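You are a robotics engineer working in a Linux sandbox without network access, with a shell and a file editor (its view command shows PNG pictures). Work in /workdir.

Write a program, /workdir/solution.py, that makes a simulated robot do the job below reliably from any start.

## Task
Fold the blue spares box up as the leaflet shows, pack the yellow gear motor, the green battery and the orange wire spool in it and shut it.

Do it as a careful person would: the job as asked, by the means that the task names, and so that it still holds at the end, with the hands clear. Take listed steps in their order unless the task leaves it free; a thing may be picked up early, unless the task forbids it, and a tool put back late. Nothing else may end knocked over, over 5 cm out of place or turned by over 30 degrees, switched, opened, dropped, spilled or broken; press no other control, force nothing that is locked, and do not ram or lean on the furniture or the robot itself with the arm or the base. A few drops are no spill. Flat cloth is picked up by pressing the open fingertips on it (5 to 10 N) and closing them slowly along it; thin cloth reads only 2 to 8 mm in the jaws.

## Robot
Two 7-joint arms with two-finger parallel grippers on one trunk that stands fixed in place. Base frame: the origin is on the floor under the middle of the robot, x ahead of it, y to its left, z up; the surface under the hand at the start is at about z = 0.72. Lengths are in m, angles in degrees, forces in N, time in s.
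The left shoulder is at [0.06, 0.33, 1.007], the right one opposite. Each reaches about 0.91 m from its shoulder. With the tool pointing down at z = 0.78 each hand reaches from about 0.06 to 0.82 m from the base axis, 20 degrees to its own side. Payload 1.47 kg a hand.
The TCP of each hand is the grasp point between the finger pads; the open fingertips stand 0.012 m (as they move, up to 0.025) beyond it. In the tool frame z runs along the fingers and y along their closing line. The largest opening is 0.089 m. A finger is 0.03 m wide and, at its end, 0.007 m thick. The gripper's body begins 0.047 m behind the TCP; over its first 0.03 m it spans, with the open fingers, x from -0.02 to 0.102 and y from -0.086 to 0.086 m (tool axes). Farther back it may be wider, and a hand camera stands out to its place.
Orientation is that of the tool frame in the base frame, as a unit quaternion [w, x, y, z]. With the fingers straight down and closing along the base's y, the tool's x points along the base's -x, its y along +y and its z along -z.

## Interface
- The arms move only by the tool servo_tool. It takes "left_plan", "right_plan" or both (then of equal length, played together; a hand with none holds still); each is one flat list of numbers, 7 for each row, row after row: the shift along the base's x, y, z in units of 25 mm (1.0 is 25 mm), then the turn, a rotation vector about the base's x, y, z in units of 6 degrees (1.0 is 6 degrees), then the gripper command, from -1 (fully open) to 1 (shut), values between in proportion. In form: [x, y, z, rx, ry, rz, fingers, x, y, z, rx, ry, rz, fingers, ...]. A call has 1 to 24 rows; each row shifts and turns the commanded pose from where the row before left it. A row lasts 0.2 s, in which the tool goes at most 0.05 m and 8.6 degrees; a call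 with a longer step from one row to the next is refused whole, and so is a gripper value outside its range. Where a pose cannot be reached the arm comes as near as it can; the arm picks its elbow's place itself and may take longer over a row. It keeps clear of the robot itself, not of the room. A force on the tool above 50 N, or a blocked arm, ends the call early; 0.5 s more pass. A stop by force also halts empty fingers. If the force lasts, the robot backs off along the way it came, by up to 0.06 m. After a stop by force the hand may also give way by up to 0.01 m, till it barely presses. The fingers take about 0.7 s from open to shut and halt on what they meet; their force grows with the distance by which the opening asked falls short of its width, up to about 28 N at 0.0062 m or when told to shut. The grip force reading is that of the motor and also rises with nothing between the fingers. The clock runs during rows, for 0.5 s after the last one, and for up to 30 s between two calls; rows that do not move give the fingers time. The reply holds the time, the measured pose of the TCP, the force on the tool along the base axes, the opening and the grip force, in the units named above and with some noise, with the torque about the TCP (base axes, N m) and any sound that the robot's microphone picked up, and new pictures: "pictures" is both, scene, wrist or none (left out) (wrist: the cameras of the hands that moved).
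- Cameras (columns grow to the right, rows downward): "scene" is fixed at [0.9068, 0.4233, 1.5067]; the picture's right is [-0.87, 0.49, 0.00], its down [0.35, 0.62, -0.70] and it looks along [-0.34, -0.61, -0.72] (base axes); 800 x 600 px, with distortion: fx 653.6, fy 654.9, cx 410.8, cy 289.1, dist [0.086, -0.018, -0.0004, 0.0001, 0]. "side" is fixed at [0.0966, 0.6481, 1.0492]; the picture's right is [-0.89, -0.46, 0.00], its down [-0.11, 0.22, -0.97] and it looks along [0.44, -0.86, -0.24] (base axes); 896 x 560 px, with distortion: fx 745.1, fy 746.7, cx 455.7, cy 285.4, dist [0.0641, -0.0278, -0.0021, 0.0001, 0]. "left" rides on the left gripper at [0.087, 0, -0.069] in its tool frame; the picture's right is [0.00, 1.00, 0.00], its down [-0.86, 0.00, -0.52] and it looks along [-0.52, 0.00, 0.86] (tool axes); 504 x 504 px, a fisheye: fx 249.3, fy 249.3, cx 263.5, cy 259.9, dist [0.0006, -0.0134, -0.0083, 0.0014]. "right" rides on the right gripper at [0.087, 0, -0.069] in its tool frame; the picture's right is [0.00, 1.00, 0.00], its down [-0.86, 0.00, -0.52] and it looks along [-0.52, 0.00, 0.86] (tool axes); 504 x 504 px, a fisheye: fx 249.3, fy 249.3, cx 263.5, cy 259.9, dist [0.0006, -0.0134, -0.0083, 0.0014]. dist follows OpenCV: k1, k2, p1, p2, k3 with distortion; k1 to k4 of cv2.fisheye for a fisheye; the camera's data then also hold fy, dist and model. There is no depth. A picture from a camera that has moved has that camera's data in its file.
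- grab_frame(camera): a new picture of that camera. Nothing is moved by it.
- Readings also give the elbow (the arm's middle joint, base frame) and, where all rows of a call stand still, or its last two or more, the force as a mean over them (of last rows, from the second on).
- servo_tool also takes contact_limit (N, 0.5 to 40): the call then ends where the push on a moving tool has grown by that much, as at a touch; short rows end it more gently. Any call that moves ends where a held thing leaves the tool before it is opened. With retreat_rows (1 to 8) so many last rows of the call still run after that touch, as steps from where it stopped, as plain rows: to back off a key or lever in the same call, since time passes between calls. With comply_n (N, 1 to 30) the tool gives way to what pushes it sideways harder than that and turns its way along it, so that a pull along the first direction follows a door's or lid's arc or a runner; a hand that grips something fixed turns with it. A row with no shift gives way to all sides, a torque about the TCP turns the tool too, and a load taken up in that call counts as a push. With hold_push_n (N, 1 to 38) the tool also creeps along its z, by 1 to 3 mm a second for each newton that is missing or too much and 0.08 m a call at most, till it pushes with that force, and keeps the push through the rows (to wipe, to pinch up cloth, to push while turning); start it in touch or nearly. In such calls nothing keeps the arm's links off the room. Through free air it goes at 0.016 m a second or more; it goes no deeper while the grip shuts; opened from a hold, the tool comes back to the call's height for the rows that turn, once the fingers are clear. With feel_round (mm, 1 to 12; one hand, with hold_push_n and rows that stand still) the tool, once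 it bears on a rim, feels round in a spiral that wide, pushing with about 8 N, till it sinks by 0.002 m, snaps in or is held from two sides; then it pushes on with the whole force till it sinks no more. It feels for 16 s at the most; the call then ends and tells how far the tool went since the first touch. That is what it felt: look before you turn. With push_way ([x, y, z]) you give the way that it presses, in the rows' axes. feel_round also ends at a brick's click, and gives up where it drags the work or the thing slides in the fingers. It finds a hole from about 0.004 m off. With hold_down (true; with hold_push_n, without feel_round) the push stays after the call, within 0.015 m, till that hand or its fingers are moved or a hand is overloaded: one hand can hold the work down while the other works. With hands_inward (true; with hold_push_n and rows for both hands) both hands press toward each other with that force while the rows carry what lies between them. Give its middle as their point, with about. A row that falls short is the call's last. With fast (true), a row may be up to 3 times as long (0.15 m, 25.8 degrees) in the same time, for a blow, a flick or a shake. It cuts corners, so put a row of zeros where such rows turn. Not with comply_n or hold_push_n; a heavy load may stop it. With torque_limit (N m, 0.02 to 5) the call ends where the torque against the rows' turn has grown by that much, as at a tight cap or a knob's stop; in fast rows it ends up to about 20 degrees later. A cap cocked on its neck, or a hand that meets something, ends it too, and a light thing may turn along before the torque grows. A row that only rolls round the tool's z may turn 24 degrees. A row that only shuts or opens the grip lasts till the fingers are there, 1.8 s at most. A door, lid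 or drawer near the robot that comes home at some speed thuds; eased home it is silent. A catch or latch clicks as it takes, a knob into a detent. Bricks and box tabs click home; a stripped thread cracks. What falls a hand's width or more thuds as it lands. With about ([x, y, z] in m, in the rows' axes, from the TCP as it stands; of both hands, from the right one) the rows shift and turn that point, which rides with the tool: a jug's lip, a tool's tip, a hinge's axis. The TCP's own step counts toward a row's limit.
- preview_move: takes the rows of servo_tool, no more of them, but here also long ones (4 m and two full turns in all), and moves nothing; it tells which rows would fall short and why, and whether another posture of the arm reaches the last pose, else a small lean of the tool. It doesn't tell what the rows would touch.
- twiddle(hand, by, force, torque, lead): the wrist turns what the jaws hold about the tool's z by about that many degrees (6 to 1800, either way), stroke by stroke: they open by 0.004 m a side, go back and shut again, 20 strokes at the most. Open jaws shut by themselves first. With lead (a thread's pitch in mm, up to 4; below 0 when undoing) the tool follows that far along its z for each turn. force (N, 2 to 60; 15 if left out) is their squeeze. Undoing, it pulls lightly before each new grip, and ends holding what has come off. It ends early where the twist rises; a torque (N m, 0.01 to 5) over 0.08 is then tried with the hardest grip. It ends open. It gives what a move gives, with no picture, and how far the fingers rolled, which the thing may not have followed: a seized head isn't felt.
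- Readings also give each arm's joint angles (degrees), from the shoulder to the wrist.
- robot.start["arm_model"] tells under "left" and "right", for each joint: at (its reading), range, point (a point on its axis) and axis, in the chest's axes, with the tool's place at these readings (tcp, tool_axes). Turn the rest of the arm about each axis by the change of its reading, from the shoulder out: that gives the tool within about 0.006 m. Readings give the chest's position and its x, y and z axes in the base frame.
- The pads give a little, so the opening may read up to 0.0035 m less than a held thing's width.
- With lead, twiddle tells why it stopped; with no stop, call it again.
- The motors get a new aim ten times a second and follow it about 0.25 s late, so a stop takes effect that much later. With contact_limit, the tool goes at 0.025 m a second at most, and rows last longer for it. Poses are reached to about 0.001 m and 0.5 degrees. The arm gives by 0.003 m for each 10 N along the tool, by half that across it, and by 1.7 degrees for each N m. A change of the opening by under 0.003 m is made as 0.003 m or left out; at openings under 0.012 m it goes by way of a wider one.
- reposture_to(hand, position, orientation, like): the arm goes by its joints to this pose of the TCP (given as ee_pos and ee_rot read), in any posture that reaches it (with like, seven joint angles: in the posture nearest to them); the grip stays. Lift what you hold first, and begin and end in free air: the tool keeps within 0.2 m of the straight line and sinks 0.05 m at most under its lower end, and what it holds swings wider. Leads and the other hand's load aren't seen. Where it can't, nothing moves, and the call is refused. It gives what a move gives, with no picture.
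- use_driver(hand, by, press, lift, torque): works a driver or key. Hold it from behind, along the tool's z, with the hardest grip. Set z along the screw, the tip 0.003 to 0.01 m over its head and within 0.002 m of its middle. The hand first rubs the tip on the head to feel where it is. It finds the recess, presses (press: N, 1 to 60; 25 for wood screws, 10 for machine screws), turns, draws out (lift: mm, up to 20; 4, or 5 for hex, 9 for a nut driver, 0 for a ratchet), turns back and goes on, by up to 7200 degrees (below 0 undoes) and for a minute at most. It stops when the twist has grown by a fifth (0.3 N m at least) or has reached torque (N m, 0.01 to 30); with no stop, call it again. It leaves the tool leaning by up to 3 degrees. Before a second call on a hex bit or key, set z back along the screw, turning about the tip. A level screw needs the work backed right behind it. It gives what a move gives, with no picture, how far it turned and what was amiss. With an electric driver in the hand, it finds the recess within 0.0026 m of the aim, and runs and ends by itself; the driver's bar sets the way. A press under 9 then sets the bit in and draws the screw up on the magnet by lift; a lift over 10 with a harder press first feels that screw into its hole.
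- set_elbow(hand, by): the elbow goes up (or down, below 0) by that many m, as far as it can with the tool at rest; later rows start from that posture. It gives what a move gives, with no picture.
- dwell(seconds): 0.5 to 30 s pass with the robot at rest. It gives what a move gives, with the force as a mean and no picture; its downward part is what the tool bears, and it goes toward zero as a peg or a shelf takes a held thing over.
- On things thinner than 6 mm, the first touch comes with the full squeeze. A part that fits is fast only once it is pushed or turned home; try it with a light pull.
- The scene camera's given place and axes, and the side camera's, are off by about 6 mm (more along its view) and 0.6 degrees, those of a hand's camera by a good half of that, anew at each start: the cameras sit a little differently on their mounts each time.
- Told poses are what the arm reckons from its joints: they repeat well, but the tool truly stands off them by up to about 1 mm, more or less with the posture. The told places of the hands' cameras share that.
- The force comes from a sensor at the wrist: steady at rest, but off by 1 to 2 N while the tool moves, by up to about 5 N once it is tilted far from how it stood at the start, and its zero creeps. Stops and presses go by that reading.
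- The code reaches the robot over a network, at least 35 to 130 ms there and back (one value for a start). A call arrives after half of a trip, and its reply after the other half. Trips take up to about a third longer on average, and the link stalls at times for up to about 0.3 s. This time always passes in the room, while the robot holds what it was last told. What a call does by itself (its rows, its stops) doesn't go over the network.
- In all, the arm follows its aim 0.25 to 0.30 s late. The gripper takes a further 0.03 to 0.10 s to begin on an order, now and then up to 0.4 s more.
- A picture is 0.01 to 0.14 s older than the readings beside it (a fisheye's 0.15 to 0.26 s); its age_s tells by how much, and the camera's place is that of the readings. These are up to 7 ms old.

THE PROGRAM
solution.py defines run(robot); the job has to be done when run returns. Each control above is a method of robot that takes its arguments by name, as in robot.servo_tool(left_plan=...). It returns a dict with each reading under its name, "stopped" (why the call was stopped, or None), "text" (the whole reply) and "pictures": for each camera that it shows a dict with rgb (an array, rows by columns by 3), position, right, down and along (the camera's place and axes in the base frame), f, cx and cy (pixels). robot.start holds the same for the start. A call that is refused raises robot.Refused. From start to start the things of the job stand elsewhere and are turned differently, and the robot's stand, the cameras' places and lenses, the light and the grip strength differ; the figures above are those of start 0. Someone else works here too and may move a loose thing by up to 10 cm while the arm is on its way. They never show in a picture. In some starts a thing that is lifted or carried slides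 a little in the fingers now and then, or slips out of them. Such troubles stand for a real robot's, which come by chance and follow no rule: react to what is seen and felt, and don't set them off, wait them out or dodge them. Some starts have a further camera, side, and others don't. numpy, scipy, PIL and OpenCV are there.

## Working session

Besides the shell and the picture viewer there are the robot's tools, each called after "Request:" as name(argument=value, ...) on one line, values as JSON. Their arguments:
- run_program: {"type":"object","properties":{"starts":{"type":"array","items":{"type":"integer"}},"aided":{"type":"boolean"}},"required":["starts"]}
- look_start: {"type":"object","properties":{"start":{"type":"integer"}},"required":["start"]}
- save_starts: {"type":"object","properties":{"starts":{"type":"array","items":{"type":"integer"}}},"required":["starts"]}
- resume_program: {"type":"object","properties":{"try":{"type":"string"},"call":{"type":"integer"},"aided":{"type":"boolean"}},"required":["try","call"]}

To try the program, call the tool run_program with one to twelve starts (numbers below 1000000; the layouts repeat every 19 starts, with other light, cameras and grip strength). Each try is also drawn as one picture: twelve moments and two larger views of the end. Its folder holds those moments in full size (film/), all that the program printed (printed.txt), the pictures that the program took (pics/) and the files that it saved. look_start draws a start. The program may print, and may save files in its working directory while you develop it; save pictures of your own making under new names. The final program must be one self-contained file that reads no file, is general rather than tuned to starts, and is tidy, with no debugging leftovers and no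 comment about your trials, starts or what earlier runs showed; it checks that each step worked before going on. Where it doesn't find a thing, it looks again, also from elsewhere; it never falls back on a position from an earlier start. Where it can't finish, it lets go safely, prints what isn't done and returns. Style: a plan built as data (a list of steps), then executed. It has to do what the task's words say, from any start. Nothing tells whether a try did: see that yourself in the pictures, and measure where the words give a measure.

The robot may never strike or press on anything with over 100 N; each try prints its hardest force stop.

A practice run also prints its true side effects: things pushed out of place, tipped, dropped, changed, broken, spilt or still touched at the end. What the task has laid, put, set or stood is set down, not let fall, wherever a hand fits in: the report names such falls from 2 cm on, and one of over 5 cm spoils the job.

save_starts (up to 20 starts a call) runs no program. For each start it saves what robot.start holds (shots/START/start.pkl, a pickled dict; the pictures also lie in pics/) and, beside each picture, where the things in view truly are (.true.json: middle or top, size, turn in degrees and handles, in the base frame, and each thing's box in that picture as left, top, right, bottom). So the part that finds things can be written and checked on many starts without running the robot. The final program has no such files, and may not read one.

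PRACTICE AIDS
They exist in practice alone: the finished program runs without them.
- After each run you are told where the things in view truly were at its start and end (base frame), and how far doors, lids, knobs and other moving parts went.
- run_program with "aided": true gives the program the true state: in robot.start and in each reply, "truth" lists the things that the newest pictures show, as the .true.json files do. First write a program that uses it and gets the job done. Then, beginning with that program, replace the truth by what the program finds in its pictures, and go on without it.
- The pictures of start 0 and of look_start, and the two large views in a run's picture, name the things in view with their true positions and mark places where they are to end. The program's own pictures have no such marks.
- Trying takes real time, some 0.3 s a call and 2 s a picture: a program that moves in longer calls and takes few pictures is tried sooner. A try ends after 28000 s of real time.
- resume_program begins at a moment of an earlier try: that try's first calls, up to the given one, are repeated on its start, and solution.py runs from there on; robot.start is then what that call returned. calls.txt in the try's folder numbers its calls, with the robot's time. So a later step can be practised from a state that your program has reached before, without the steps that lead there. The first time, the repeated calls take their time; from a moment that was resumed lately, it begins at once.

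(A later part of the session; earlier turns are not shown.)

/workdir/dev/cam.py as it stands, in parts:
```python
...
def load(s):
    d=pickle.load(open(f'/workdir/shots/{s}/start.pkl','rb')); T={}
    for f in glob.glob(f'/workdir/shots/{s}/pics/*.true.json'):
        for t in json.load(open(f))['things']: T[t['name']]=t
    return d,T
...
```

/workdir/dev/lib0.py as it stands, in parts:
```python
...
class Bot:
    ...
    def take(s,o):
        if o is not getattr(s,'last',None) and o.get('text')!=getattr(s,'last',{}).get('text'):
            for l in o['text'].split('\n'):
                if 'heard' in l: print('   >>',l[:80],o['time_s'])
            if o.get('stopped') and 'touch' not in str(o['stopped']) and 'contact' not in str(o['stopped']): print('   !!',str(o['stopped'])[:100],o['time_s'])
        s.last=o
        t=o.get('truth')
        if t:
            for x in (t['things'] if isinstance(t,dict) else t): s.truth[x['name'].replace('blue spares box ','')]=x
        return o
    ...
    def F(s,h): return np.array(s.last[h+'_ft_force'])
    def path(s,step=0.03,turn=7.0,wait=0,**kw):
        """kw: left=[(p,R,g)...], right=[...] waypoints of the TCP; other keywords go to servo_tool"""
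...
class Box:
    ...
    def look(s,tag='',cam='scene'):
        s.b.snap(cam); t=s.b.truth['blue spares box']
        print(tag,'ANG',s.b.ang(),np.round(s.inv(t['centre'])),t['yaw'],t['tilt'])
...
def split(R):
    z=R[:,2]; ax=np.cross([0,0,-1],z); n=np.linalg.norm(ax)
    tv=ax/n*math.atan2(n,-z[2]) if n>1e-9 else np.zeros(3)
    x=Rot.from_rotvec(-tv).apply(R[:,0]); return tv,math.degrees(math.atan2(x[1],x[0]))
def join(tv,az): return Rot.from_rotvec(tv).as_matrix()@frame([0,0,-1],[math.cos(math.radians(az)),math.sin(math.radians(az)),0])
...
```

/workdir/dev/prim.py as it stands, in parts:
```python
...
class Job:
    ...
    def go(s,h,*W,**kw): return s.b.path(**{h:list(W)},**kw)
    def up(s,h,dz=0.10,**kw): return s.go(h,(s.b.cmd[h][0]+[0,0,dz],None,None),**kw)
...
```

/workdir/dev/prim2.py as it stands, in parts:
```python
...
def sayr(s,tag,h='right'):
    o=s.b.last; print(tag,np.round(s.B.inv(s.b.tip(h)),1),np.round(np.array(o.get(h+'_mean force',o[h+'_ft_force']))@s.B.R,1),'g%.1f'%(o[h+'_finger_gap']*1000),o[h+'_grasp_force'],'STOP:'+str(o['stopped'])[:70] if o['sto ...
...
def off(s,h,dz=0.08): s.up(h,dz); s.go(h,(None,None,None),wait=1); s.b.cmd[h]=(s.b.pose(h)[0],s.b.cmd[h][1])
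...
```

Request:
resume_program(try="runs/030_start11", call=314, aided=true)

```text
start 11: the program ran to its end; ended at 816 s after 128 calls; force stops 0; side effects: none; picture: runs/043_start11/film.png
truly, at the start (base frame, m): blue spares box middle [0.48, -0.029, 0.721], turned -16.0 degrees; yellow gear motor middle [0.617, -0.308, 0.735], turned 180.0 degrees; blue spares box inside top [0.481, -0.027, 0.723], turned -16.0 degrees; green battery middle [0.531, -0.306, 0.733], turned 90.0 degrees; orange wire spool middle [0.444, -0.305, 0.738], turned 90.0 degrees; blue spares box back wall middle [0.503, 0.051, 0.721], turned to -0.0 degrees (shut 90.0, open 0.0); blue spares box left back ear middle [0.404, 0.077, 0.721], turned to 0.0 degrees (shut 90.0, open 0.0); blue spares box left side middle [0.382, -0.001, 0.721], turned to 0.0 degrees (shut 90.0, open 0.0); blue spares box lid middle [0.523, 0.125, 0.721], turned to -0.0 degrees (shut 90.0, open 0.0); blue spares box front wall middle [0.458, -0.108, 0.721], turned to -0.0 degrees (shut 90.0, open 0.0); blue spares box left lid wing middle [0.435, 0.152, 0.721], turned to 0.0 degrees (shut 90.0, open 0.0); blue spares box right back ear middle [0.6, 0.022, 0.721], turned to 0.0 degrees (shut 90.0, open 0.0); blue spares box right side middle [0.579, -0.056, 0.721], turned to 0.0 degrees (shut 90.0, open 0.0); blue spares box left front ear middle [0.359, -0.082, 0.721], turned to -0.0 degrees (shut 90.0, open 0.0); blue spares box wall top middle [0.452, -0.131, 0.721], turned to -0.0 degrees (shut 90.0, open 0.0); blue spares box right lid wing middle [0.613, 0.102, 0.721], turned to 0.0 degrees (shut 90.0, open 0.0)
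truly, at the end (base frame, m): blue spares box middle [0.47, -0.076, 0.721], turned -15.0 degrees; yellow gear motor middle [0.617, -0.308, 0.735], turned 180.0 degrees; blue spares box inside top [0.471, -0.075, 0.723], turned -15.0 degrees; green battery middle [0.531, -0.306, 0.733], turned 90.0 degrees; orange wire spool middle [0.444, -0.305, 0.738], turned 90.0 degrees; blue spares box lid flap middle [0.487, -0.012, 0.874], turned to 59.7 degrees (shut 90.0, open 0.0); blue spares box wall top middle [0.455, -0.133, 0.763], turned to 88.1 degrees (shut 90.0, open 0.0); blue spares box inner wall middle [0.456, -0.129, 0.743], turned to 90.9 degrees (shut 90.0, open 0.0); blue spares box front wall middle [0.454, -0.136, 0.742], turned to 89.3 degrees (shut 90.0, open 0.0); blue spares box lid middle [0.492, 0.005, 0.81], turned to 42.1 degrees (shut 90.0, open 0.0); blue spares box left lid wing middle [0.414, 0.01, 0.812], turned to 90.4 degrees (shut 90.0, open 0.0); blue spares box right lid wing middle [0.561, -0.029, 0.812], turned to 97.5 degrees (shut 90.0, open 0.0); blue spares box left side middle [0.392, -0.055, 0.742], turned to 91.4 degrees (shut 90.0, open 0.0); blue spares box right side middle [0.549, -0.097, 0.742], turned to 88.9 degrees (shut 90.0, open 0.0); blue spares box left back ear middle [0.429, -0.006, 0.741], turned to 93.3 degrees (shut 90.0, open 0.0); blue spares box right back ear middle [0.542, -0.034, 0.742], turned to 87.2 degrees (shut 90.0, open 0.0)
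truly, parts that move: blue spares box back wall turns from 90 (shut) to 0 (open) degrees: -0 at the start, -0.2 to 90.7 on the way, 51.2 at the end; blue spares box left back ear turns from 90 (shut) to 0 (open) degrees: 0 at the start, 0 to 156.9 on the way, 93.3 at the end; blue spares box left side turns from 90 (shut) to 0 (open) degrees: 0 at the start, 0 to 91.6 on the way, 91.4 at the end; blue spares box lid turns from 90 (shut) to 0 (open) degrees: -0 at the start, -0.6 to 73.1 on the way, 42.1 at the end; blue spares box front wall turns from 90 (shut) to 0 (open) degrees: -0 at the start, -0 to 89.3 on the way, 89.3 at the end; blue spares box left lid wing turns from 90 (shut) to 0 (open) degrees: 0 at the start, 0 to 100.7 on the way, 90.4 at the end; blue spares box right back ear turns from 90 (shut) to 0 (open) degrees: 0 at the start, 0 to 91.1 on the way, 87.2 at the end; blue spares box right side turns from 90 (shut) to 0 (open) degrees: 0 at the start, 0 to 88.9 on the way, 88.9 at the end
 changed by as much as was asked; the commanded p 642.2
regrip -1.4
 [  0.3 226.6  25.5] [-0.2  3.7  2.8] g0.0 21.9 
over 106.6 100.9 -0.2 0.2 96.1 97.6 102.5 73.0 86.8 [1. 0. 2.] lidpivot [  0. 103.   1.]
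set -0.1 0.1 96.1 97.6 59.4 73.0 86.8 [-2. -5.  2.] lidpivot [-2. 98.  1.]
   !! stopped in row 5 (right hand): the force on the tool changed by as much as was asked; the commanded  678.6
hold [ 0.7 -0.1  9.6] [-0.5 -0.7 24.2] g0.0 22.5 
  ear 0.1 -0.0 96.2 97.6 59.4? 156.6 86.8 [1. 0. 1.] lidpivot [  0. 104.   1.]
ear 0.1 -0.0 96.2 97.6? 59.4 93.5 86.8 [1. 0. 1.] lidpivot [  0. 104.   1.]
 35.8 -0.6 90.4 97.6? 59.3 93.5 86.7 [2. 1. 1.] lidpivot [ 3. 95. 25.]
rel 27.2 -0.6 90.4 97.6? 59.3 93.5 86.7 [1. 0. 1.] lidpivot [ 2. 98. 20.]
   !! stopped in row 7 (right hand): the force on the tool changed by as much as was asked; the commanded  746.0
hold [  0.  -70.9  37.5] [-1.3 -1.6  5.4] g0.0 21.6 
68 [-0.2 17.7 62.5] [0.7 0.8 1.2] g0.0 22.0 
 90.7 66.5 90.4 97.6 59.3 93.5 91.1 [1. 0. 1.] lidpivot [ 1. 61. 42.]
free 90.6 66.5 90.4 97.6 59.3 93.5 90.8 [1. 0. 1.] lidpivot [ 1. 61. 42.]
-71 [  0.2 -86.   56.8] [ 0.3 -0.2 -0.5] g0.0 22.7 
 90.6 66.5 90.4 97.6 59.3 93.5 90.4 [1. 0. 1.] lidpivot [ 1. 61. 42.]
-65 [  0.7 -80.3  49.9] [ 1.  -1.4 -0.4] g0.0 21.7 
 90.4 66.7 90.4 97.6 68.6 93.5 89.8 [1. 0. 1.] lidpivot [ 1. 61. 42.]
-58 [  0.8 -73.3  45.3] [ 1.2 -2.4 -0.4] g0.0 21.7 
 90.1 66.6 90.4 97.6 82.7 93.5 89.6 [1. 0. 1.] lidpivot [ 1. 61. 42.]
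-51 [  0.6 -66.4  44.2] [ 1.3 -3.2 -0.5] g0.0 22.2 
 90.1 65.6 90.4 97.6 95.9 93.5 89.6 [1. 0. 1.] lidpivot [ 2. 62. 42.]
74 [ 1.3 17.1 60.7] [-1.1  3.3  4.5] g0.0 22.0 
 90.6 68.5 90.4 97.6 99.6 93.5 90.1 [2. 1. 1.] lidpivot [ 3. 62. 42.]
80 [ 1.6 16.3 59. ] [-1.1  3.3  6.7] g0.0 21.5 
 90.6 70.6 90.4 97.6 101.4 93.5 90.1 [ 3. -0.  1.] lidpivot [ 3. 61. 42.]
86 [ 1.5 15.4 57.3] [-2.5  4.5  9.7] g0.0 22.1 
 90.7 73.0 90.4 97.6 80.4 93.4 90.1 [ 3. -0.  1.] lidpivot [ 3. 61. 42.]
90 [ 2.  15.1 57. ] [-4.2  5.9 13.5] g0.0 21.8 
 90.7 73.0 90.4 97.6 80.3 93.4 90.2 [ 3. -0.  1.] lidpivot [ 3. 61. 42.]
94 [ 2.4 14.7 56.8] [-6.8  7.2 19.2] g0.0 22.0 
 90.7 73.0 90.4 97.6 80.2 93.4 90.4 [ 3. -0.  1.] lidpivot [ 4. 60. 42.]
rel 85.2 65.2 90.4 97.5 59.8 93.3 89.1 [ 5. -2.  1.] lidpivot [ 4. 62. 42.]
rel 51.2 42.1 90.4 97.5? 59.7 93.3 87.2 [  4. -37.   1.] lidpivot [ 4. 50. 33.]
 51.2? 42.1 90.4 97.5 59.7 93.3 87.2 [  4. -37.   1.] lidpivot [ 4. 50. 33.]
 51.2? 42.1 90.4 97.5 59.7 93.3 87.2 [  4. -37.   1.] lidpivot [ 4. 50. 33.]
```

```bash
cd /workdir; sed -i "s/ and 'touch' not in str(o\['stopped'\]) and 'contact' not in str(o\['stopped'\])/ and 'as much as was asked' not in str(o['stopped'])/" dev/lib0.py; tail -26 runs/043_start11/calls.txt | awk '{printf "%s:%s:%s ", $1,$2,$4}'
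cat > dev/e24.py <<'E'
K=('back wall','lid','left lid wing','right lid wing','lid flap','left back ear','right back ear')
def run(robot):
    s=Job(robot); B=s.B; h='left'; g='right'; s.look('0'); out=False
    s.up(h,-0.001)
    for i in range(14):
        o=s.go(h,(s.b.cmd[h][0]+B.R@[0,-0.0006,-0.003],None,None),wait=2); sayr(s,i,h); s.look('')
        if not out and s.b.truth['lid']['now']>80: out=True; s.go(g,(s.b.cmd[g][0]+B.R@[0,-0.012,0.002],None,None),wait=1)
        if s.b.F(h)[2]>20: break
    s.b.take(s.r.dwell(seconds=6))
    for i in range(5): s.up(h,0.003,wait=2); sayr(s,i,h); s.look('rel')
    s.up(h,0.12); s.look('rel'); off(s,g); s.b.take(s.r.dwell(seconds=30)); s.look('',('scene','side'))
E
cat dev/lib0.py dev/prim.py dev/prim2.py dev/e24.py > solution.py
```

```text
417:771.6:grab_frame 418:773.3:servo_tool 419:773.4:grab_frame 420:775.0:servo_tool 421:775.1:grab_frame 422:776.6:servo_tool 423:776.7:grab_frame 424:777.9:servo_tool 425:778.0:grab_frame 426:779.1:servo_tool 427:780.3:servo_tool 428:780.4:grab_frame 429:781.7:servo_tool 430:781.8:grab_frame 431:783.1:servo_tool 432:783.2:grab_frame 433:789.8:dwell 434:790.6:servo_tool 435:790.8:grab_frame 436:792.4:servo_tool 437:792.5:grab_frame 438:793.7:servo_tool 439:794.8:servo_tool 440:815.4:dwell 441:815.5:grab_frame 442:815.6:grab_frame 
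```

Request:
resume_program(try="runs/043_start11", call=425, aided=true)

```text
start 11: the program ran to its end; ended at 838 s after 35 calls; force stops 0; side effects: none; picture: runs/044_start11/film.png
truly, at the start (base frame, m): blue spares box middle [0.48, -0.029, 0.721], turned -16.0 degrees; yellow gear motor middle [0.617, -0.308, 0.735], turned 180.0 degrees; blue spares box inside top [0.481, -0.027, 0.723], turned -16.0 degrees; green battery middle [0.531, -0.306, 0.733], turned 90.0 degrees; orange wire spool middle [0.444, -0.305, 0.738], turned 90.0 degrees; blue spares box back wall middle [0.503, 0.051, 0.721], turned to -0.0 degrees (shut 90.0, open 0.0); blue spares box left back ear middle [0.404, 0.077, 0.721], turned to 0.0 degrees (shut 90.0, open 0.0); blue spares box left side middle [0.382, -0.001, 0.721], turned to 0.0 degrees (shut 90.0, open 0.0); blue spares box lid middle [0.523, 0.125, 0.721], turned to -0.0 degrees (shut 90.0, open 0.0); blue spares box front wall middle [0.458, -0.108, 0.721], turned to -0.0 degrees (shut 90.0, open 0.0); blue spares box left lid wing middle [0.435, 0.152, 0.721], turned to 0.0 degrees (shut 90.0, open 0.0); blue spares box right back ear middle [0.6, 0.022, 0.721], turned to 0.0 degrees (shut 90.0, open 0.0); blue spares box right side middle [0.579, -0.056, 0.721], turned to 0.0 degrees (shut 90.0, open 0.0); blue spares box left front ear middle [0.359, -0.082, 0.721], turned to -0.0 degrees (shut 90.0, open 0.0); blue spares box wall top middle [0.452, -0.131, 0.721], turned to -0.0 degrees (shut 90.0, open 0.0); blue spares box right lid wing middle [0.613, 0.102, 0.721], turned to 0.0 degrees (shut 90.0, open 0.0)
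truly, at the end (base frame, m): blue spares box middle [0.476, -0.044, 0.721], turned -16.0 degrees; yellow gear motor middle [0.617, -0.308, 0.735], turned 180.0 degrees; blue spares box inside top [0.477, -0.042, 0.723], turned -16.0 degrees; green battery middle [0.531, -0.306, 0.733], turned 90.0 degrees; orange wire spool middle [0.444, -0.305, 0.738], turned 90.0 degrees; blue spares box wall top middle [0.461, -0.1, 0.763], turned to 88.1 degrees (shut 90.0, open 0.0); blue spares box front wall middle [0.46, -0.103, 0.742], turned to 89.3 degrees (shut 90.0, open 0.0); blue spares box inner wall middle [0.462, -0.096, 0.743], turned to 90.9 degrees (shut 90.0, open 0.0); blue spares box lid flap middle [0.463, -0.093, 0.74], turned to 85.8 degrees (shut 90.0, open 0.0); blue spares box lid middle [0.478, -0.038, 0.759], turned to 94.1 degrees (shut 90.0, open 0.0); blue spares box right lid wing middle [0.55, -0.06, 0.744], turned to 97.5 degrees (shut 90.0, open 0.0); blue spares box left lid wing middle [0.403, -0.019, 0.744], turned to 90.4 degrees (shut 90.0, open 0.0); blue spares box left side middle [0.398, -0.022, 0.742], turned to 91.4 degrees (shut 90.0, open 0.0); blue spares box right side middle [0.555, -0.066, 0.742], turned to 89.5 degrees (shut 90.0, open 0.0); blue spares box back wall middle [0.493, 0.016, 0.742], turned to 89.2 degrees (shut 90.0, open 0.0); blue spares box left back ear middle [0.436, 0.027, 0.741], turned to 93.4 degrees (shut 90.0, open 0.0)
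truly, parts that move: blue spares box back wall turns from 90 (shut) to 0 (open) degrees: -0 at the start, -0.2 to 90.7 on the way, 89.2 at the end; blue spares box left back ear turns from 90 (shut) to 0 (open) degrees: 0 at the start, 0 to 156.9 on the way, 93.4 at the end; blue spares box left side turns from 90 (shut) to 0 (open) degrees: 0 at the start, 0 to 91.6 on the way, 91.4 at the end; blue spares box lid turns from 90 (shut) to 0 (open) degrees: -0 at the start, -0.6 to 94.1 on the way, 94.1 at the end; blue spares box front wall turns from 90 (shut) to 0 (open) degrees: -0 at the start, -0 to 89.3 on the way, 89.3 at the end; blue spares box left lid wing turns from 90 (shut) to 0 (open) degrees: 0 at the start, 0 to 100.7 on the way, 90.4 at the end; blue spares box right back ear turns from 90 (shut) to 0 (open) degrees: 0 at the start, 0 to 91.1 on the way, 89.5 at the end; blue spares box right side turns from 90 (shut) to 0 (open) degrees: 0 at the start, 0 to 89.5 on the way, 89.5 at the end
0 90.6 70.6 90.4 97.6 101.4 93.5 90.1 [0. 0. 1.] lidpivot [ 0. 61. 42.]
0 [-1.5 15.1 55.3] [-1.7  3.1  7.8] g0.0 21.7 
 90.6 77.3 90.4 97.6 98.9 93.4 90.0 [0. 0. 1.] lidpivot [ 0. 61. 42.]
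1 [-1.2 14.7 53.4] [-2.5  3.8  8.9] g0.0 22.1 
 90.5 80.6 90.4 97.6 96.4 93.4 89.9 [0. 0. 1.] lidpivot [ 0. 61. 42.]
2 [-1.9 13.  48.1] [-0.2  1.   4.2] g0.0 22.0 
 90.1 91.1 90.4 97.6 89.1 93.4 89.6 [-1. -1.  1.] lidpivot [-1. 61. 42.]
3 [-1.9 12.5 46.3] [-1.5  2.2  7.7] g0.0 22.5 
 90.6 92.8 90.4 97.6 87.5 93.4 90.2 [-1. -1.  1.] lidpivot [-1. 60. 42.]
4 [-1.6 12.2 46.1] [-4.3  3.6 13.6] g0.0 21.7 
 90.7 92.7 90.4 97.6 87.5 93.4 90.3 [-1. -1.  1.] lidpivot [ 0. 60. 42.]
5 [-1.2 11.9 46. ] [-4.7  3.7 17. ] g0.0 21.6 
 90.7 92.7 90.4 97.5 87.6 93.4 90.3 [-0. -2.  1.] lidpivot [ 1. 59. 42.]
6 [-0.7 11.4 45.9] [-6.8  5.5 22.3] g0.0 22.0 
 90.7 92.6 90.4 97.5 87.6 93.4 90.4 [ 1. -2.  1.] lidpivot [ 1. 59. 42.]
0 [ 1.  10.4 46.3] [-1.7  2.4 17. ] g0.0 22.3 
rel 90.7 92.7 90.4 97.5 87.6 93.4 90.3 [ 2. -4.  1.] lidpivot [ 2. 58. 42.]
1 [ 0.9 10.3 46.5] [ 1.   1.4 11.5] g0.0 22.3 
rel 90.6 92.8 90.4 97.5 87.5 93.4 90.3 [ 2. -4.  1.] lidpivot [ 2. 58. 42.]
2 [-0.2 10.3 46.5] [2.2 1.  6.8] g0.0 21.6 
rel 90.1 93.2 90.4 97.5 86.9 93.4 89.6 [ 1. -4.  1.] lidpivot [ 1. 58. 42.]
3 [-2.7  9.9 46.8] [0.6 0.1 2.9] g0.0 22.0 
rel 89.9 93.5 90.4 97.5 86.6 93.4 89.5 [-1. -4.  1.] lidpivot [-0. 58. 42.]
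4 [-3.6 10.2 47.9] [ 0.1 -0.  -0.2] g0.0 22.6 
rel 89.2 94.1 90.4 97.5 85.8 93.4 89.5 [-2. -5.  1.] lidpivot [-1. 58. 42.]
rel 89.2 94.1 90.4 97.5 85.8 93.4 89.5? [-2. -5.  1.] lidpivot [-1. 58. 42.]
 89.2 94.1 90.4 97.5 85.8 93.4 89.5? [-2. -5.  1.] lidpivot [-1. 58. 42.]
 89.2 94.1 90.4 97.5 85.8 93.4 89.5? [-2. -5.  1.] lidpivot [-1. 58. 42.]
```

```bash
cd /workdir
cat > dev/lay.py <<'E'
import sys; sys.path.insert(0,'/workdir/dev')
from cam import *
for s in range(19):
    d,T=load(s); b=T['blue spares box']; t=T.get('picking tray'); l=T.get('box leaflet')
    f=lambda x:'-' if x is None else '%6.3f %6.3f y%5.0f'%(x['centre'][0],x['centre'][1],x['yaw'])
    print('%2d box'%s,f(b),'| tray',f(t),'| leaf',f(l),'|',' '.join('%s(%.2f,%.2f)'%(n.split()[0][0],*T[n]['centre'][:2]) for n in T if n.split()[0] in('yellow','green','orange')),'L',np.round(d['left_ee_pos'],2),'R',np.round(d['right_ee_pos'],2))
print(T.get('box leaflet'),T.get('picking tray')); print([ (k,v) for k,v in T.items() if k.split()[0] in('yellow','green','orange')])
print(d.keys())
E
python dev/lay.py
```

```text
 0 box  0.554  0.058 y  180 | tray  0.568 -0.330 y  -75 | leaf - | y(0.48,-0.35) g(0.57,-0.33) o(0.65,-0.31) L [0.56 0.13 0.96] R [ 0.42 -0.33  1.02]
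 1 box  0.404  0.122 y    5 | tray  0.424 -0.183 y  116 | leaf  0.703  0.026 y  -90 | y(0.50,-0.14) g(0.43,-0.18) o(0.35,-0.22) L [0.53 0.09 1.02] R [ 0.42 -0.2   1.03]
 2 box  0.482  0.108 y   54 | tray - | leaf - | y(0.62,-0.11) g(0.53,-0.12) o(0.45,-0.14) L [0.46 0.19 0.95] R [ 0.44 -0.15  1.  ]
 3 box  0.444  0.013 y  -54 | tray  0.526 -0.259 y  167 | leaf - | y(0.55,-0.17) g(0.53,-0.26) o(0.51,-0.34) L [0.39 0.04 1.06] R [ 0.49 -0.42  0.97]
 4 box  0.489  0.028 y   43 | tray  0.522 -0.224 y   90 | leaf - | y(0.61,-0.23) g(0.52,-0.22) o(0.44,-0.22) L [0.54 0.15 0.98] R [ 0.5  -0.4   0.98]
 5 box  0.508  0.160 y -107 | tray  0.602 -0.101 y -102 | leaf - | y(0.52,-0.08) g(0.60,-0.10) o(0.69,-0.12) L [0.45 0.25 1.03] R [ 0.61 -0.27  0.99]
 6 box  0.527  0.143 y  -60 | tray - | leaf - | y(0.68,-0.09) g(0.64,-0.17) o(0.61,-0.25) L [0.56 0.24 0.97] R [ 0.41 -0.21  1.06]
 7 box  0.462  0.052 y   26 | tray  0.485 -0.209 y   70 | leaf - | y(0.57,-0.24) g(0.49,-0.21) o(0.41,-0.18) L [0.44 0.13 1.04] R [ 0.46 -0.29  1.02]
 8 box  0.363  0.038 y  -92 | tray - | leaf - | y(0.53,-0.15) g(0.45,-0.16) o(0.36,-0.16) L [0.45 0.09 0.98] R [ 0.4  -0.23  1.06]
 9 box  0.434  0.119 y  156 | tray - | leaf - | y(0.47,-0.21) g(0.53,-0.28) o(0.58,-0.35) L [0.46 0.03 0.97] R [ 0.38 -0.26  1.06]
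10 box  0.562  0.166 y   47 | tray  0.556 -0.169 y   -6 | leaf - | y(0.55,-0.26) g(0.56,-0.17) o(0.56,-0.09) L [0.48 0.22 0.98] R [ 0.43 -0.16  1.  ]
11 box  0.480 -0.029 y  -16 | tray - | leaf - | y(0.62,-0.31) g(0.53,-0.31) o(0.44,-0.30) L [0.46 0.02 1.01] R [ 0.45 -0.46  1.01]
12 box  0.339  0.117 y  -24 | tray - | leaf  0.735  0.043 y -110 | y(0.43,-0.14) g(0.34,-0.14) o(0.26,-0.14) L [0.48 0.24 0.96] R [ 0.55 -0.32  1.03]
13 box  0.499  0.235 y  -60 | tray  0.456 -0.120 y  159 | leaf - | y(0.49,-0.04) g(0.46,-0.12) o(0.43,-0.20) L [0.49 0.32 0.98] R [ 0.45 -0.09  1.02]
14 box  0.511  0.142 y  -44 | tray  0.590 -0.152 y -148 | leaf - | y(0.55,-0.08) g(0.59,-0.15) o(0.63,-0.22) L [0.42 0.2  1.06] R [ 0.42 -0.2   1.05]
15 box  0.517  0.193 y   99 | tray  0.562 -0.110 y -131 | leaf - | y(0.50,-0.05) g(0.56,-0.11) o(0.63,-0.17) L [0.48 0.24 0.97] R [ 0.55 -0.22  0.96]
16 box  0.495  0.175 y   36 | tray  0.464 -0.126 y -108 | leaf - | y(0.38,-0.10) g(0.46,-0.12) o(0.55,-0.15) L [0.47 0.26 1.01] R [ 0.43 -0.17  1.05]
17 box  0.452  0.123 y  111 | tray - | leaf - | y(0.35,-0.28) g(0.39,-0.20) o(0.41,-0.12) L [0.45 0.11 1.  ] R [ 0.4  -0.3   1.06]
18 box  0.394  0.276 y  -44 | tray  0.348  0.018 y -112 | leaf - | y(0.27,0.05) g(0.35,0.02) o(0.43,-0.01) L [0.44 0.47 1.04] R [0.39 0.03 1.06]
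None {'name': 'picking tray', 'centre': [0.348, 0.018, 0.724], 'size': [0.136, 0.276, 0.009], 'yaw': -112.0, 'tilt': 0, 'foot_top_z': [0.72, 0.729], 'box': [1, 64, 104, 240]}
[('yellow gear motor', {'name': 'yellow gear motor', 'centre': [0.267, 0.053, 0.735], 'size': [0.036, 0.061, 0.022], 'yaw': -22.0, 'tilt': 0, 'foot_top_z': [0.724, 0.746], 'box': [27, 103, 65, 144]}), ('green battery', {'name': 'green battery', 'centre': [0.346, 0.019, 0.733], 'size': [0.068, 0.037, 0.019], 'yaw': -112.0, 'tilt': 0, 'foot_top_z': [0.724, 0.743], 'box': [24, 144, 58, 186]}), ('orange wire spool', {'name': 'orange wire spool', 'centre': [0.427, -0.014, 0.738], 'size': [0.048, 0.048, 0.028], 'yaw': -112.0, 'tilt': 0, 'foot_top_z': [0.724, 0.752], 'box': [26, 189, 50, 220]})]
dict_keys(['stopped', 'text', 'time_s', 'left_ee_pos', 'left_ee_rot', 'left_ft_force', 'left_moment', 'left_finger_gap', 'left_grasp_force', 'left_joint angles', 'left_elbow', 'right_ee_pos', 'right_ee_rot', 'right_ft_force', 'right_moment', 'right_finger_gap', 'right_grasp_force', 'right_joint angles', 'right_elbow', 'chest position', 'chest axes', 'pictures', 'arm_model'])
```

View /workdir/pics/layouts.png

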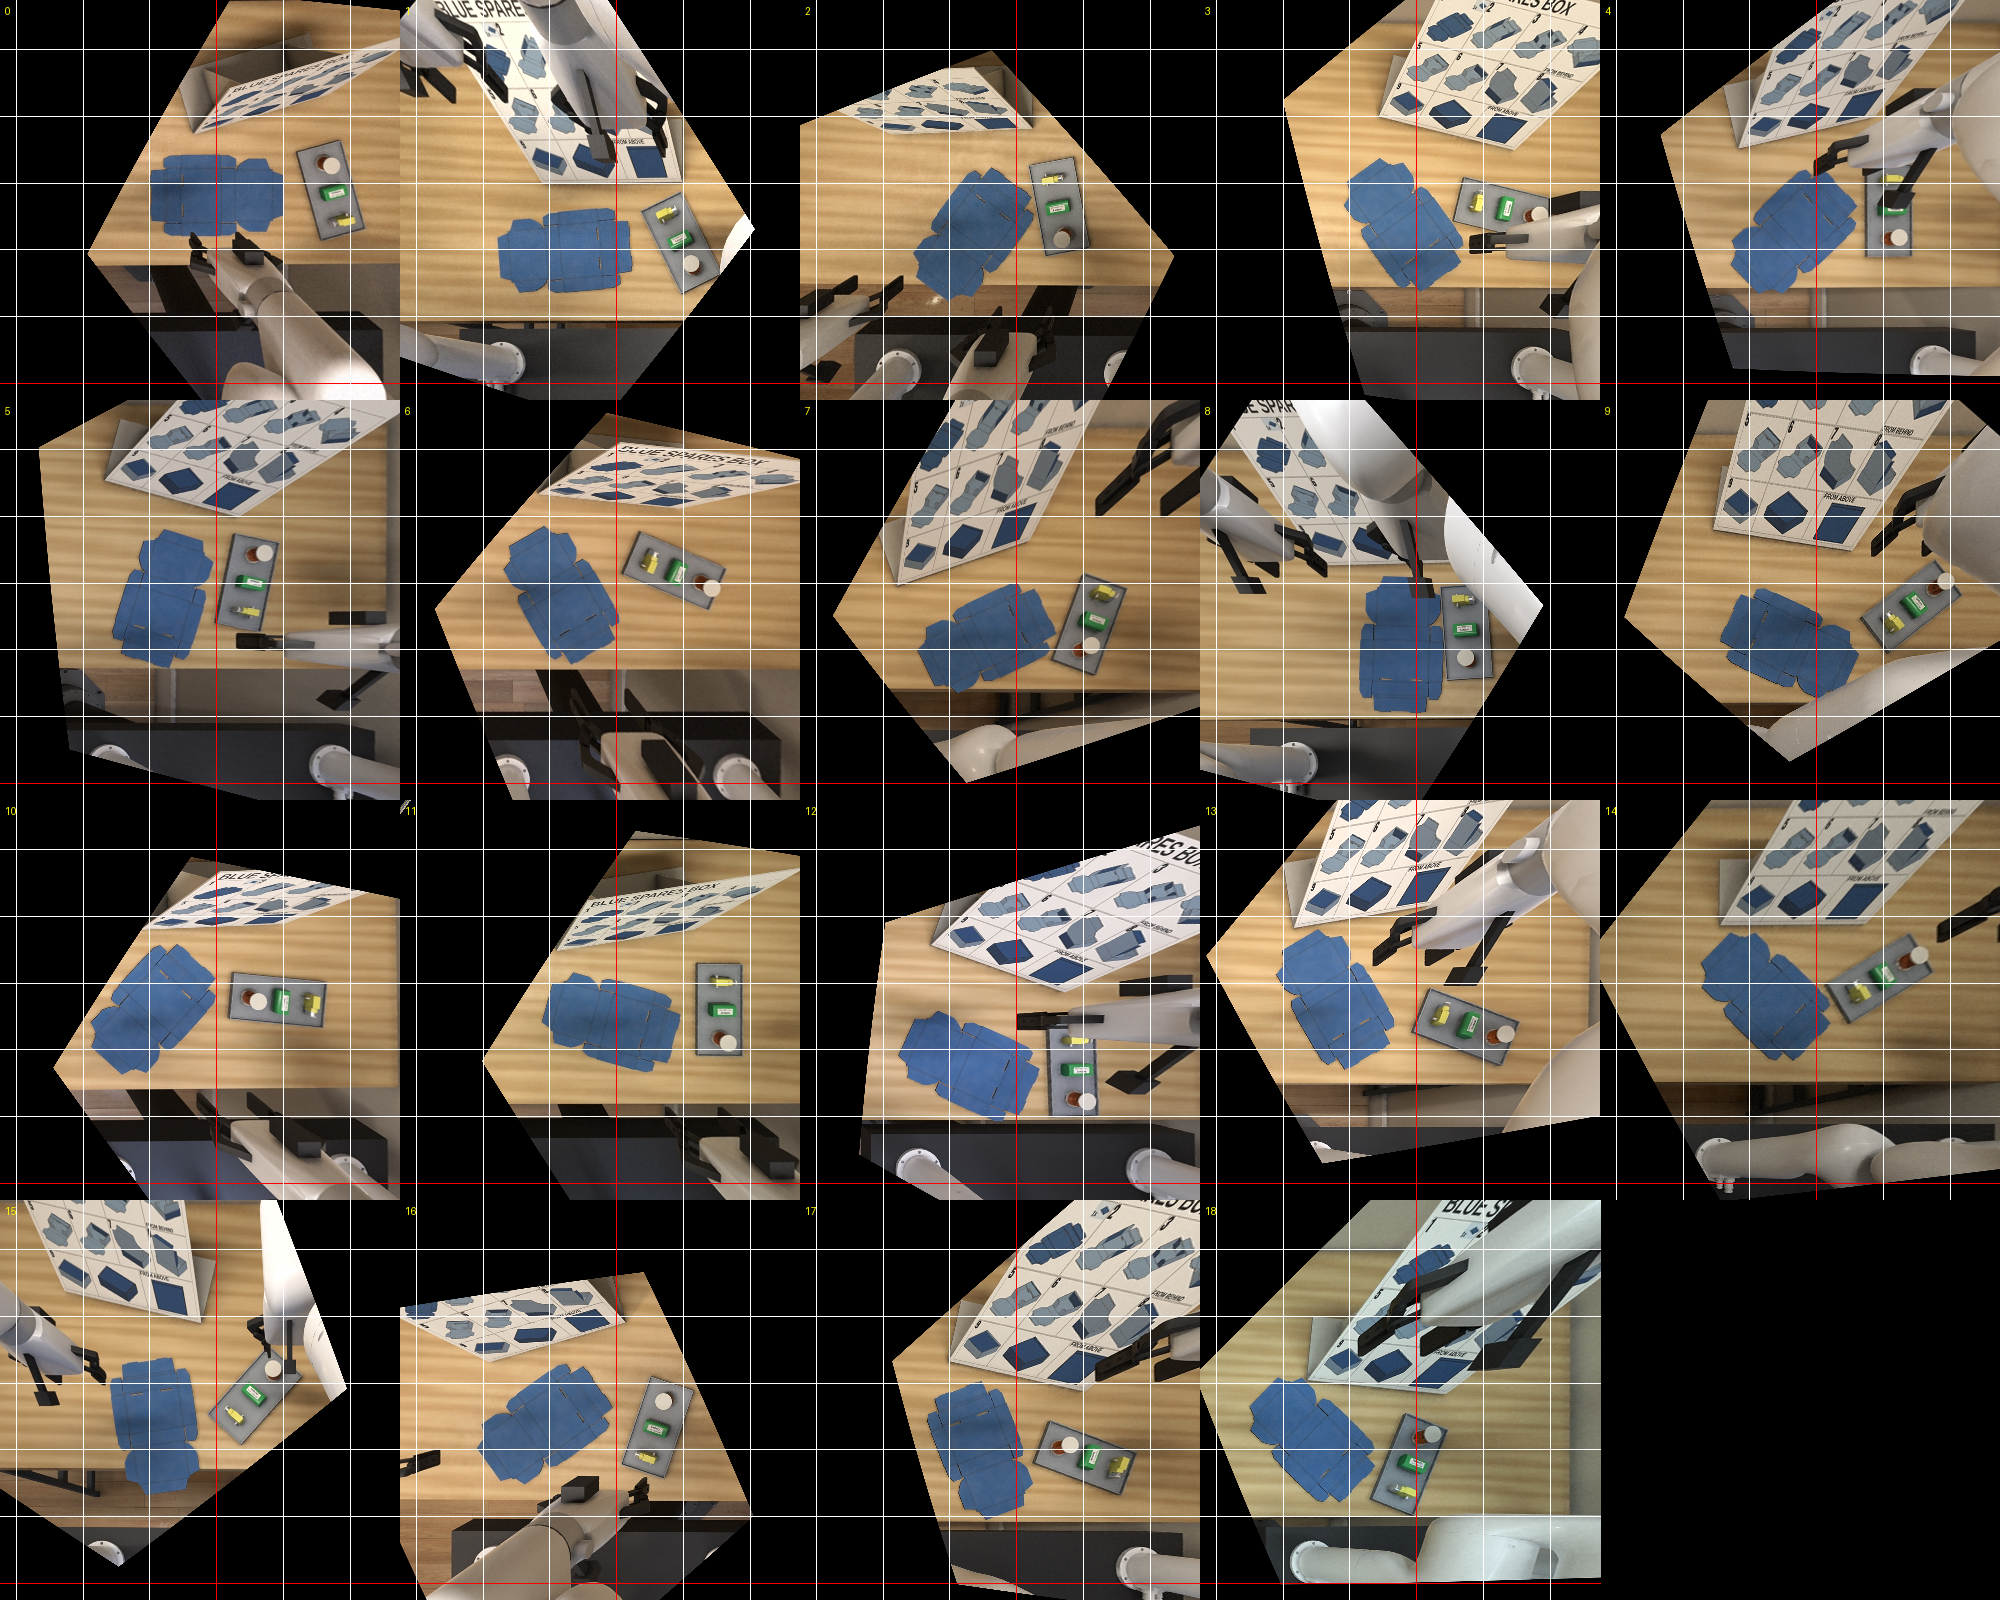

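```bash
cd /workdir
cat runs/029_start11/printed.txt | cut -c1-170; echo; cat runs/027_start11/printed.txt | cut -c1-170 | tail -22; awk '$1>161 {printf "%s:%s:%s ", $1,$2,substr($4,1,1)}' runs/029_start11/calls.txt
```

```text
rolled [-45.4 -21.8   4.7] [0.4 2.1 2.2] g0.0 21.6 
 [90.2, 79.5, 80.0, 92.0, 87.8] [3. 2. 2.]
-40.6,4.6 sh0.3 [-6.6  0.9]  [90.0, 79.7, 84.0, 92.0, 87.8] [3. 2. 3.]
-41.4,4.9 sh0.1 [-9.   0.4]  [89.6, 78.9, 86.1, 92.0, 87.8] [3. 2. 3.]
-44.9,4.4 sh-0.4 [-9.1  0.2]  [88.7, 74.5, 95.6, 92.2, 87.8] [3. 2. 3.]
-46.3,4.3 sh-0.5 [-10.2   0.1]  [88.9, 72.6, 99.0, 92.2, 87.8] [3. 1. 3.]
-50.8,4.5 sh-0.7 [-7.  -0.2]  [89.8, 69.7, 108.3, 92.2, 87.8] [3. 1. 3.]
-52.2,4.2 sh-0.9 [-9.8 -0.4]  [90.0, 69.7, 110.3, 92.2, 87.8] [3. 1. 3.]
anchor [-46.3 -38.    2.2] [-3.8  1.4 17. ] g0.0 21.6 
 [90.0, 69.7, 110.3, 92.2, 87.8] [3. 1. 1.]
free [-46.2 -38.    2.2] [-5.1 -0.8 21.3] g0.0 21.9 
 [90.0, 69.7, 110.3, 92.1, 88.1] [3. 1. 1.]
above [ 47.2 -53.4  50.1] [-8.2  4.3 16.9] g0.0 22.8 
47 [ 47.6 -53.6  49.8] [-12.4   6.6  24.8] g0.0 23.3 
    [89.8, 72.0, 108.1, 92.1, 88.1] [3. 1. 1.]
45 [ 47.7 -53.8  49.7] [-12.2   6.7  27.4] g0.0 22.5 
    [89.8, 72.4, 107.7, 92.1, 88.1] [4. 0. 1.]
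43 [ 48.  -54.   49.9] [-13.9   6.6  30.4] g0.0 22.6 
    [89.7, 72.7, 107.4, 92.1, 88.1] [4. 0. 1.]
41 [ 50.6 -52.5  46.4] [-9.7  6.6 28.2] g0.0 23.0  heard: click, click
    [89.4, 90.0, 90.6, 91.8, 89.0] [4. 0. 1.]
rel [89.3, 88.6, 90.4, 91.8, 89.0] [ 4. -3.  1.]
rel [89.3, 88.6, 90.4, 91.8, 89.0] [ 4. -3.  1.]

-17,3 [ -0.3 -23.6   4.3] [1.6 9.6 0.8] g0.0 21.5 
    [88.4, 97.0, 60.3, 90.3, 90.1] [0. 0. 1.]
-14,4 [ -0.7 -25.    4.6] [ 2.3 13.8 -2.7] g0.0 22.3 
    [88.4, 96.1, 61.5, 90.3, 90.1] [ 0. -1.  1.]
-11,5 [ -1.2 -27.    4.5] [ 1.9 15.5 -3.5] g0.0 22.6 
    [88.4, 94.2, 64.2, 90.2, 90.1] [-0. -2.  1.]
-8,4 [ -1.5 -30.8   5.4] [ 0.7 12.9 -0.7] g0.0 21.5 
    [88.2, 86.2, 76.4, 90.2, 90.1] [-0. -3.  1.]
-5,3 [ -1.7 -32.2   5.5] [-0.6 13.8  1.3] g0.0 22.0 
    [88.3, 83.0, 81.6, 90.2, 90.1] [-0. -3.  1.]
-2,2 [ -1.6 -34.3   5.6] [-0.2 15.3  2.4] g0.0 22.5 
    [88.4, 78.6, 88.7, 90.2, 90.0] [ 0. -4.  1.]
1,1 [ -1.6 -36.1   5.4] [-0.3 16.   3.8] g0.0 22.1 
    [88.6, 75.7, 93.5, 90.1, 90.0] [ 0. -4.  1.]
4,0 [ -1.5 -37.6   5.2] [-1.9 16.7  5.6] g0.0 22.4 
    [88.9, 73.3, 98.0, 90.1, 90.0] [ 0. -4.  1.]
7,-1 [ -1.5 -41.4   4.9] [-2.1 16.7  7. ] g0.0 22.0 
    [89.7, 70.0, 107.5, 90.1, 90.0] [ 0. -4.  1.]
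162:333.4:s 163:334.6:s 164:335.6:s 165:337.3:s 166:338.3:s 167:339.8:s 168:341.2:s 169:342.6:s 170:344.1:s 171:345.9:s 172:347.5:s 173:349.2:s 174:350.7:s 175:352.1:s 176:353.6:s 177:355.1:s 178:356.6:s 179:358.2:s 180:359.8:s 181:361.5:s 182:363.1:s 183:364.8:s 184:366.4:s 185:368.0:s 186:369.6:s 187:371.3:s 188:372.9:s 189:374.5:s 190:376.2:s 191:377.8:s 192:379.4:s 193:384.9:s 194:390.3:s 195:391.1:s 196:391.2:g 197:392.9:s 198:393.0:g 199:394.5:s 200:394.6:g 201:396.0:s 202:396.1:g 203:397.6:s 204:397.7:g 205:399.2:s 206:399.3:g 207:400.8:s 208:400.9:g 209:402.5:s 210:402.6:g 211:403.8:s 212:404.0:g 213:406.6:s 214:407.9:s 215:409.5:s 216:409.6:g 217:410.9:s 218:411.0:g 219:412.3:s 220:412.4:g 221:413.7:s 222:413.8:g 223:415.4:s 224:416.3:s 225:417.7:s 226:417.8:g 227:417.9:g 
```

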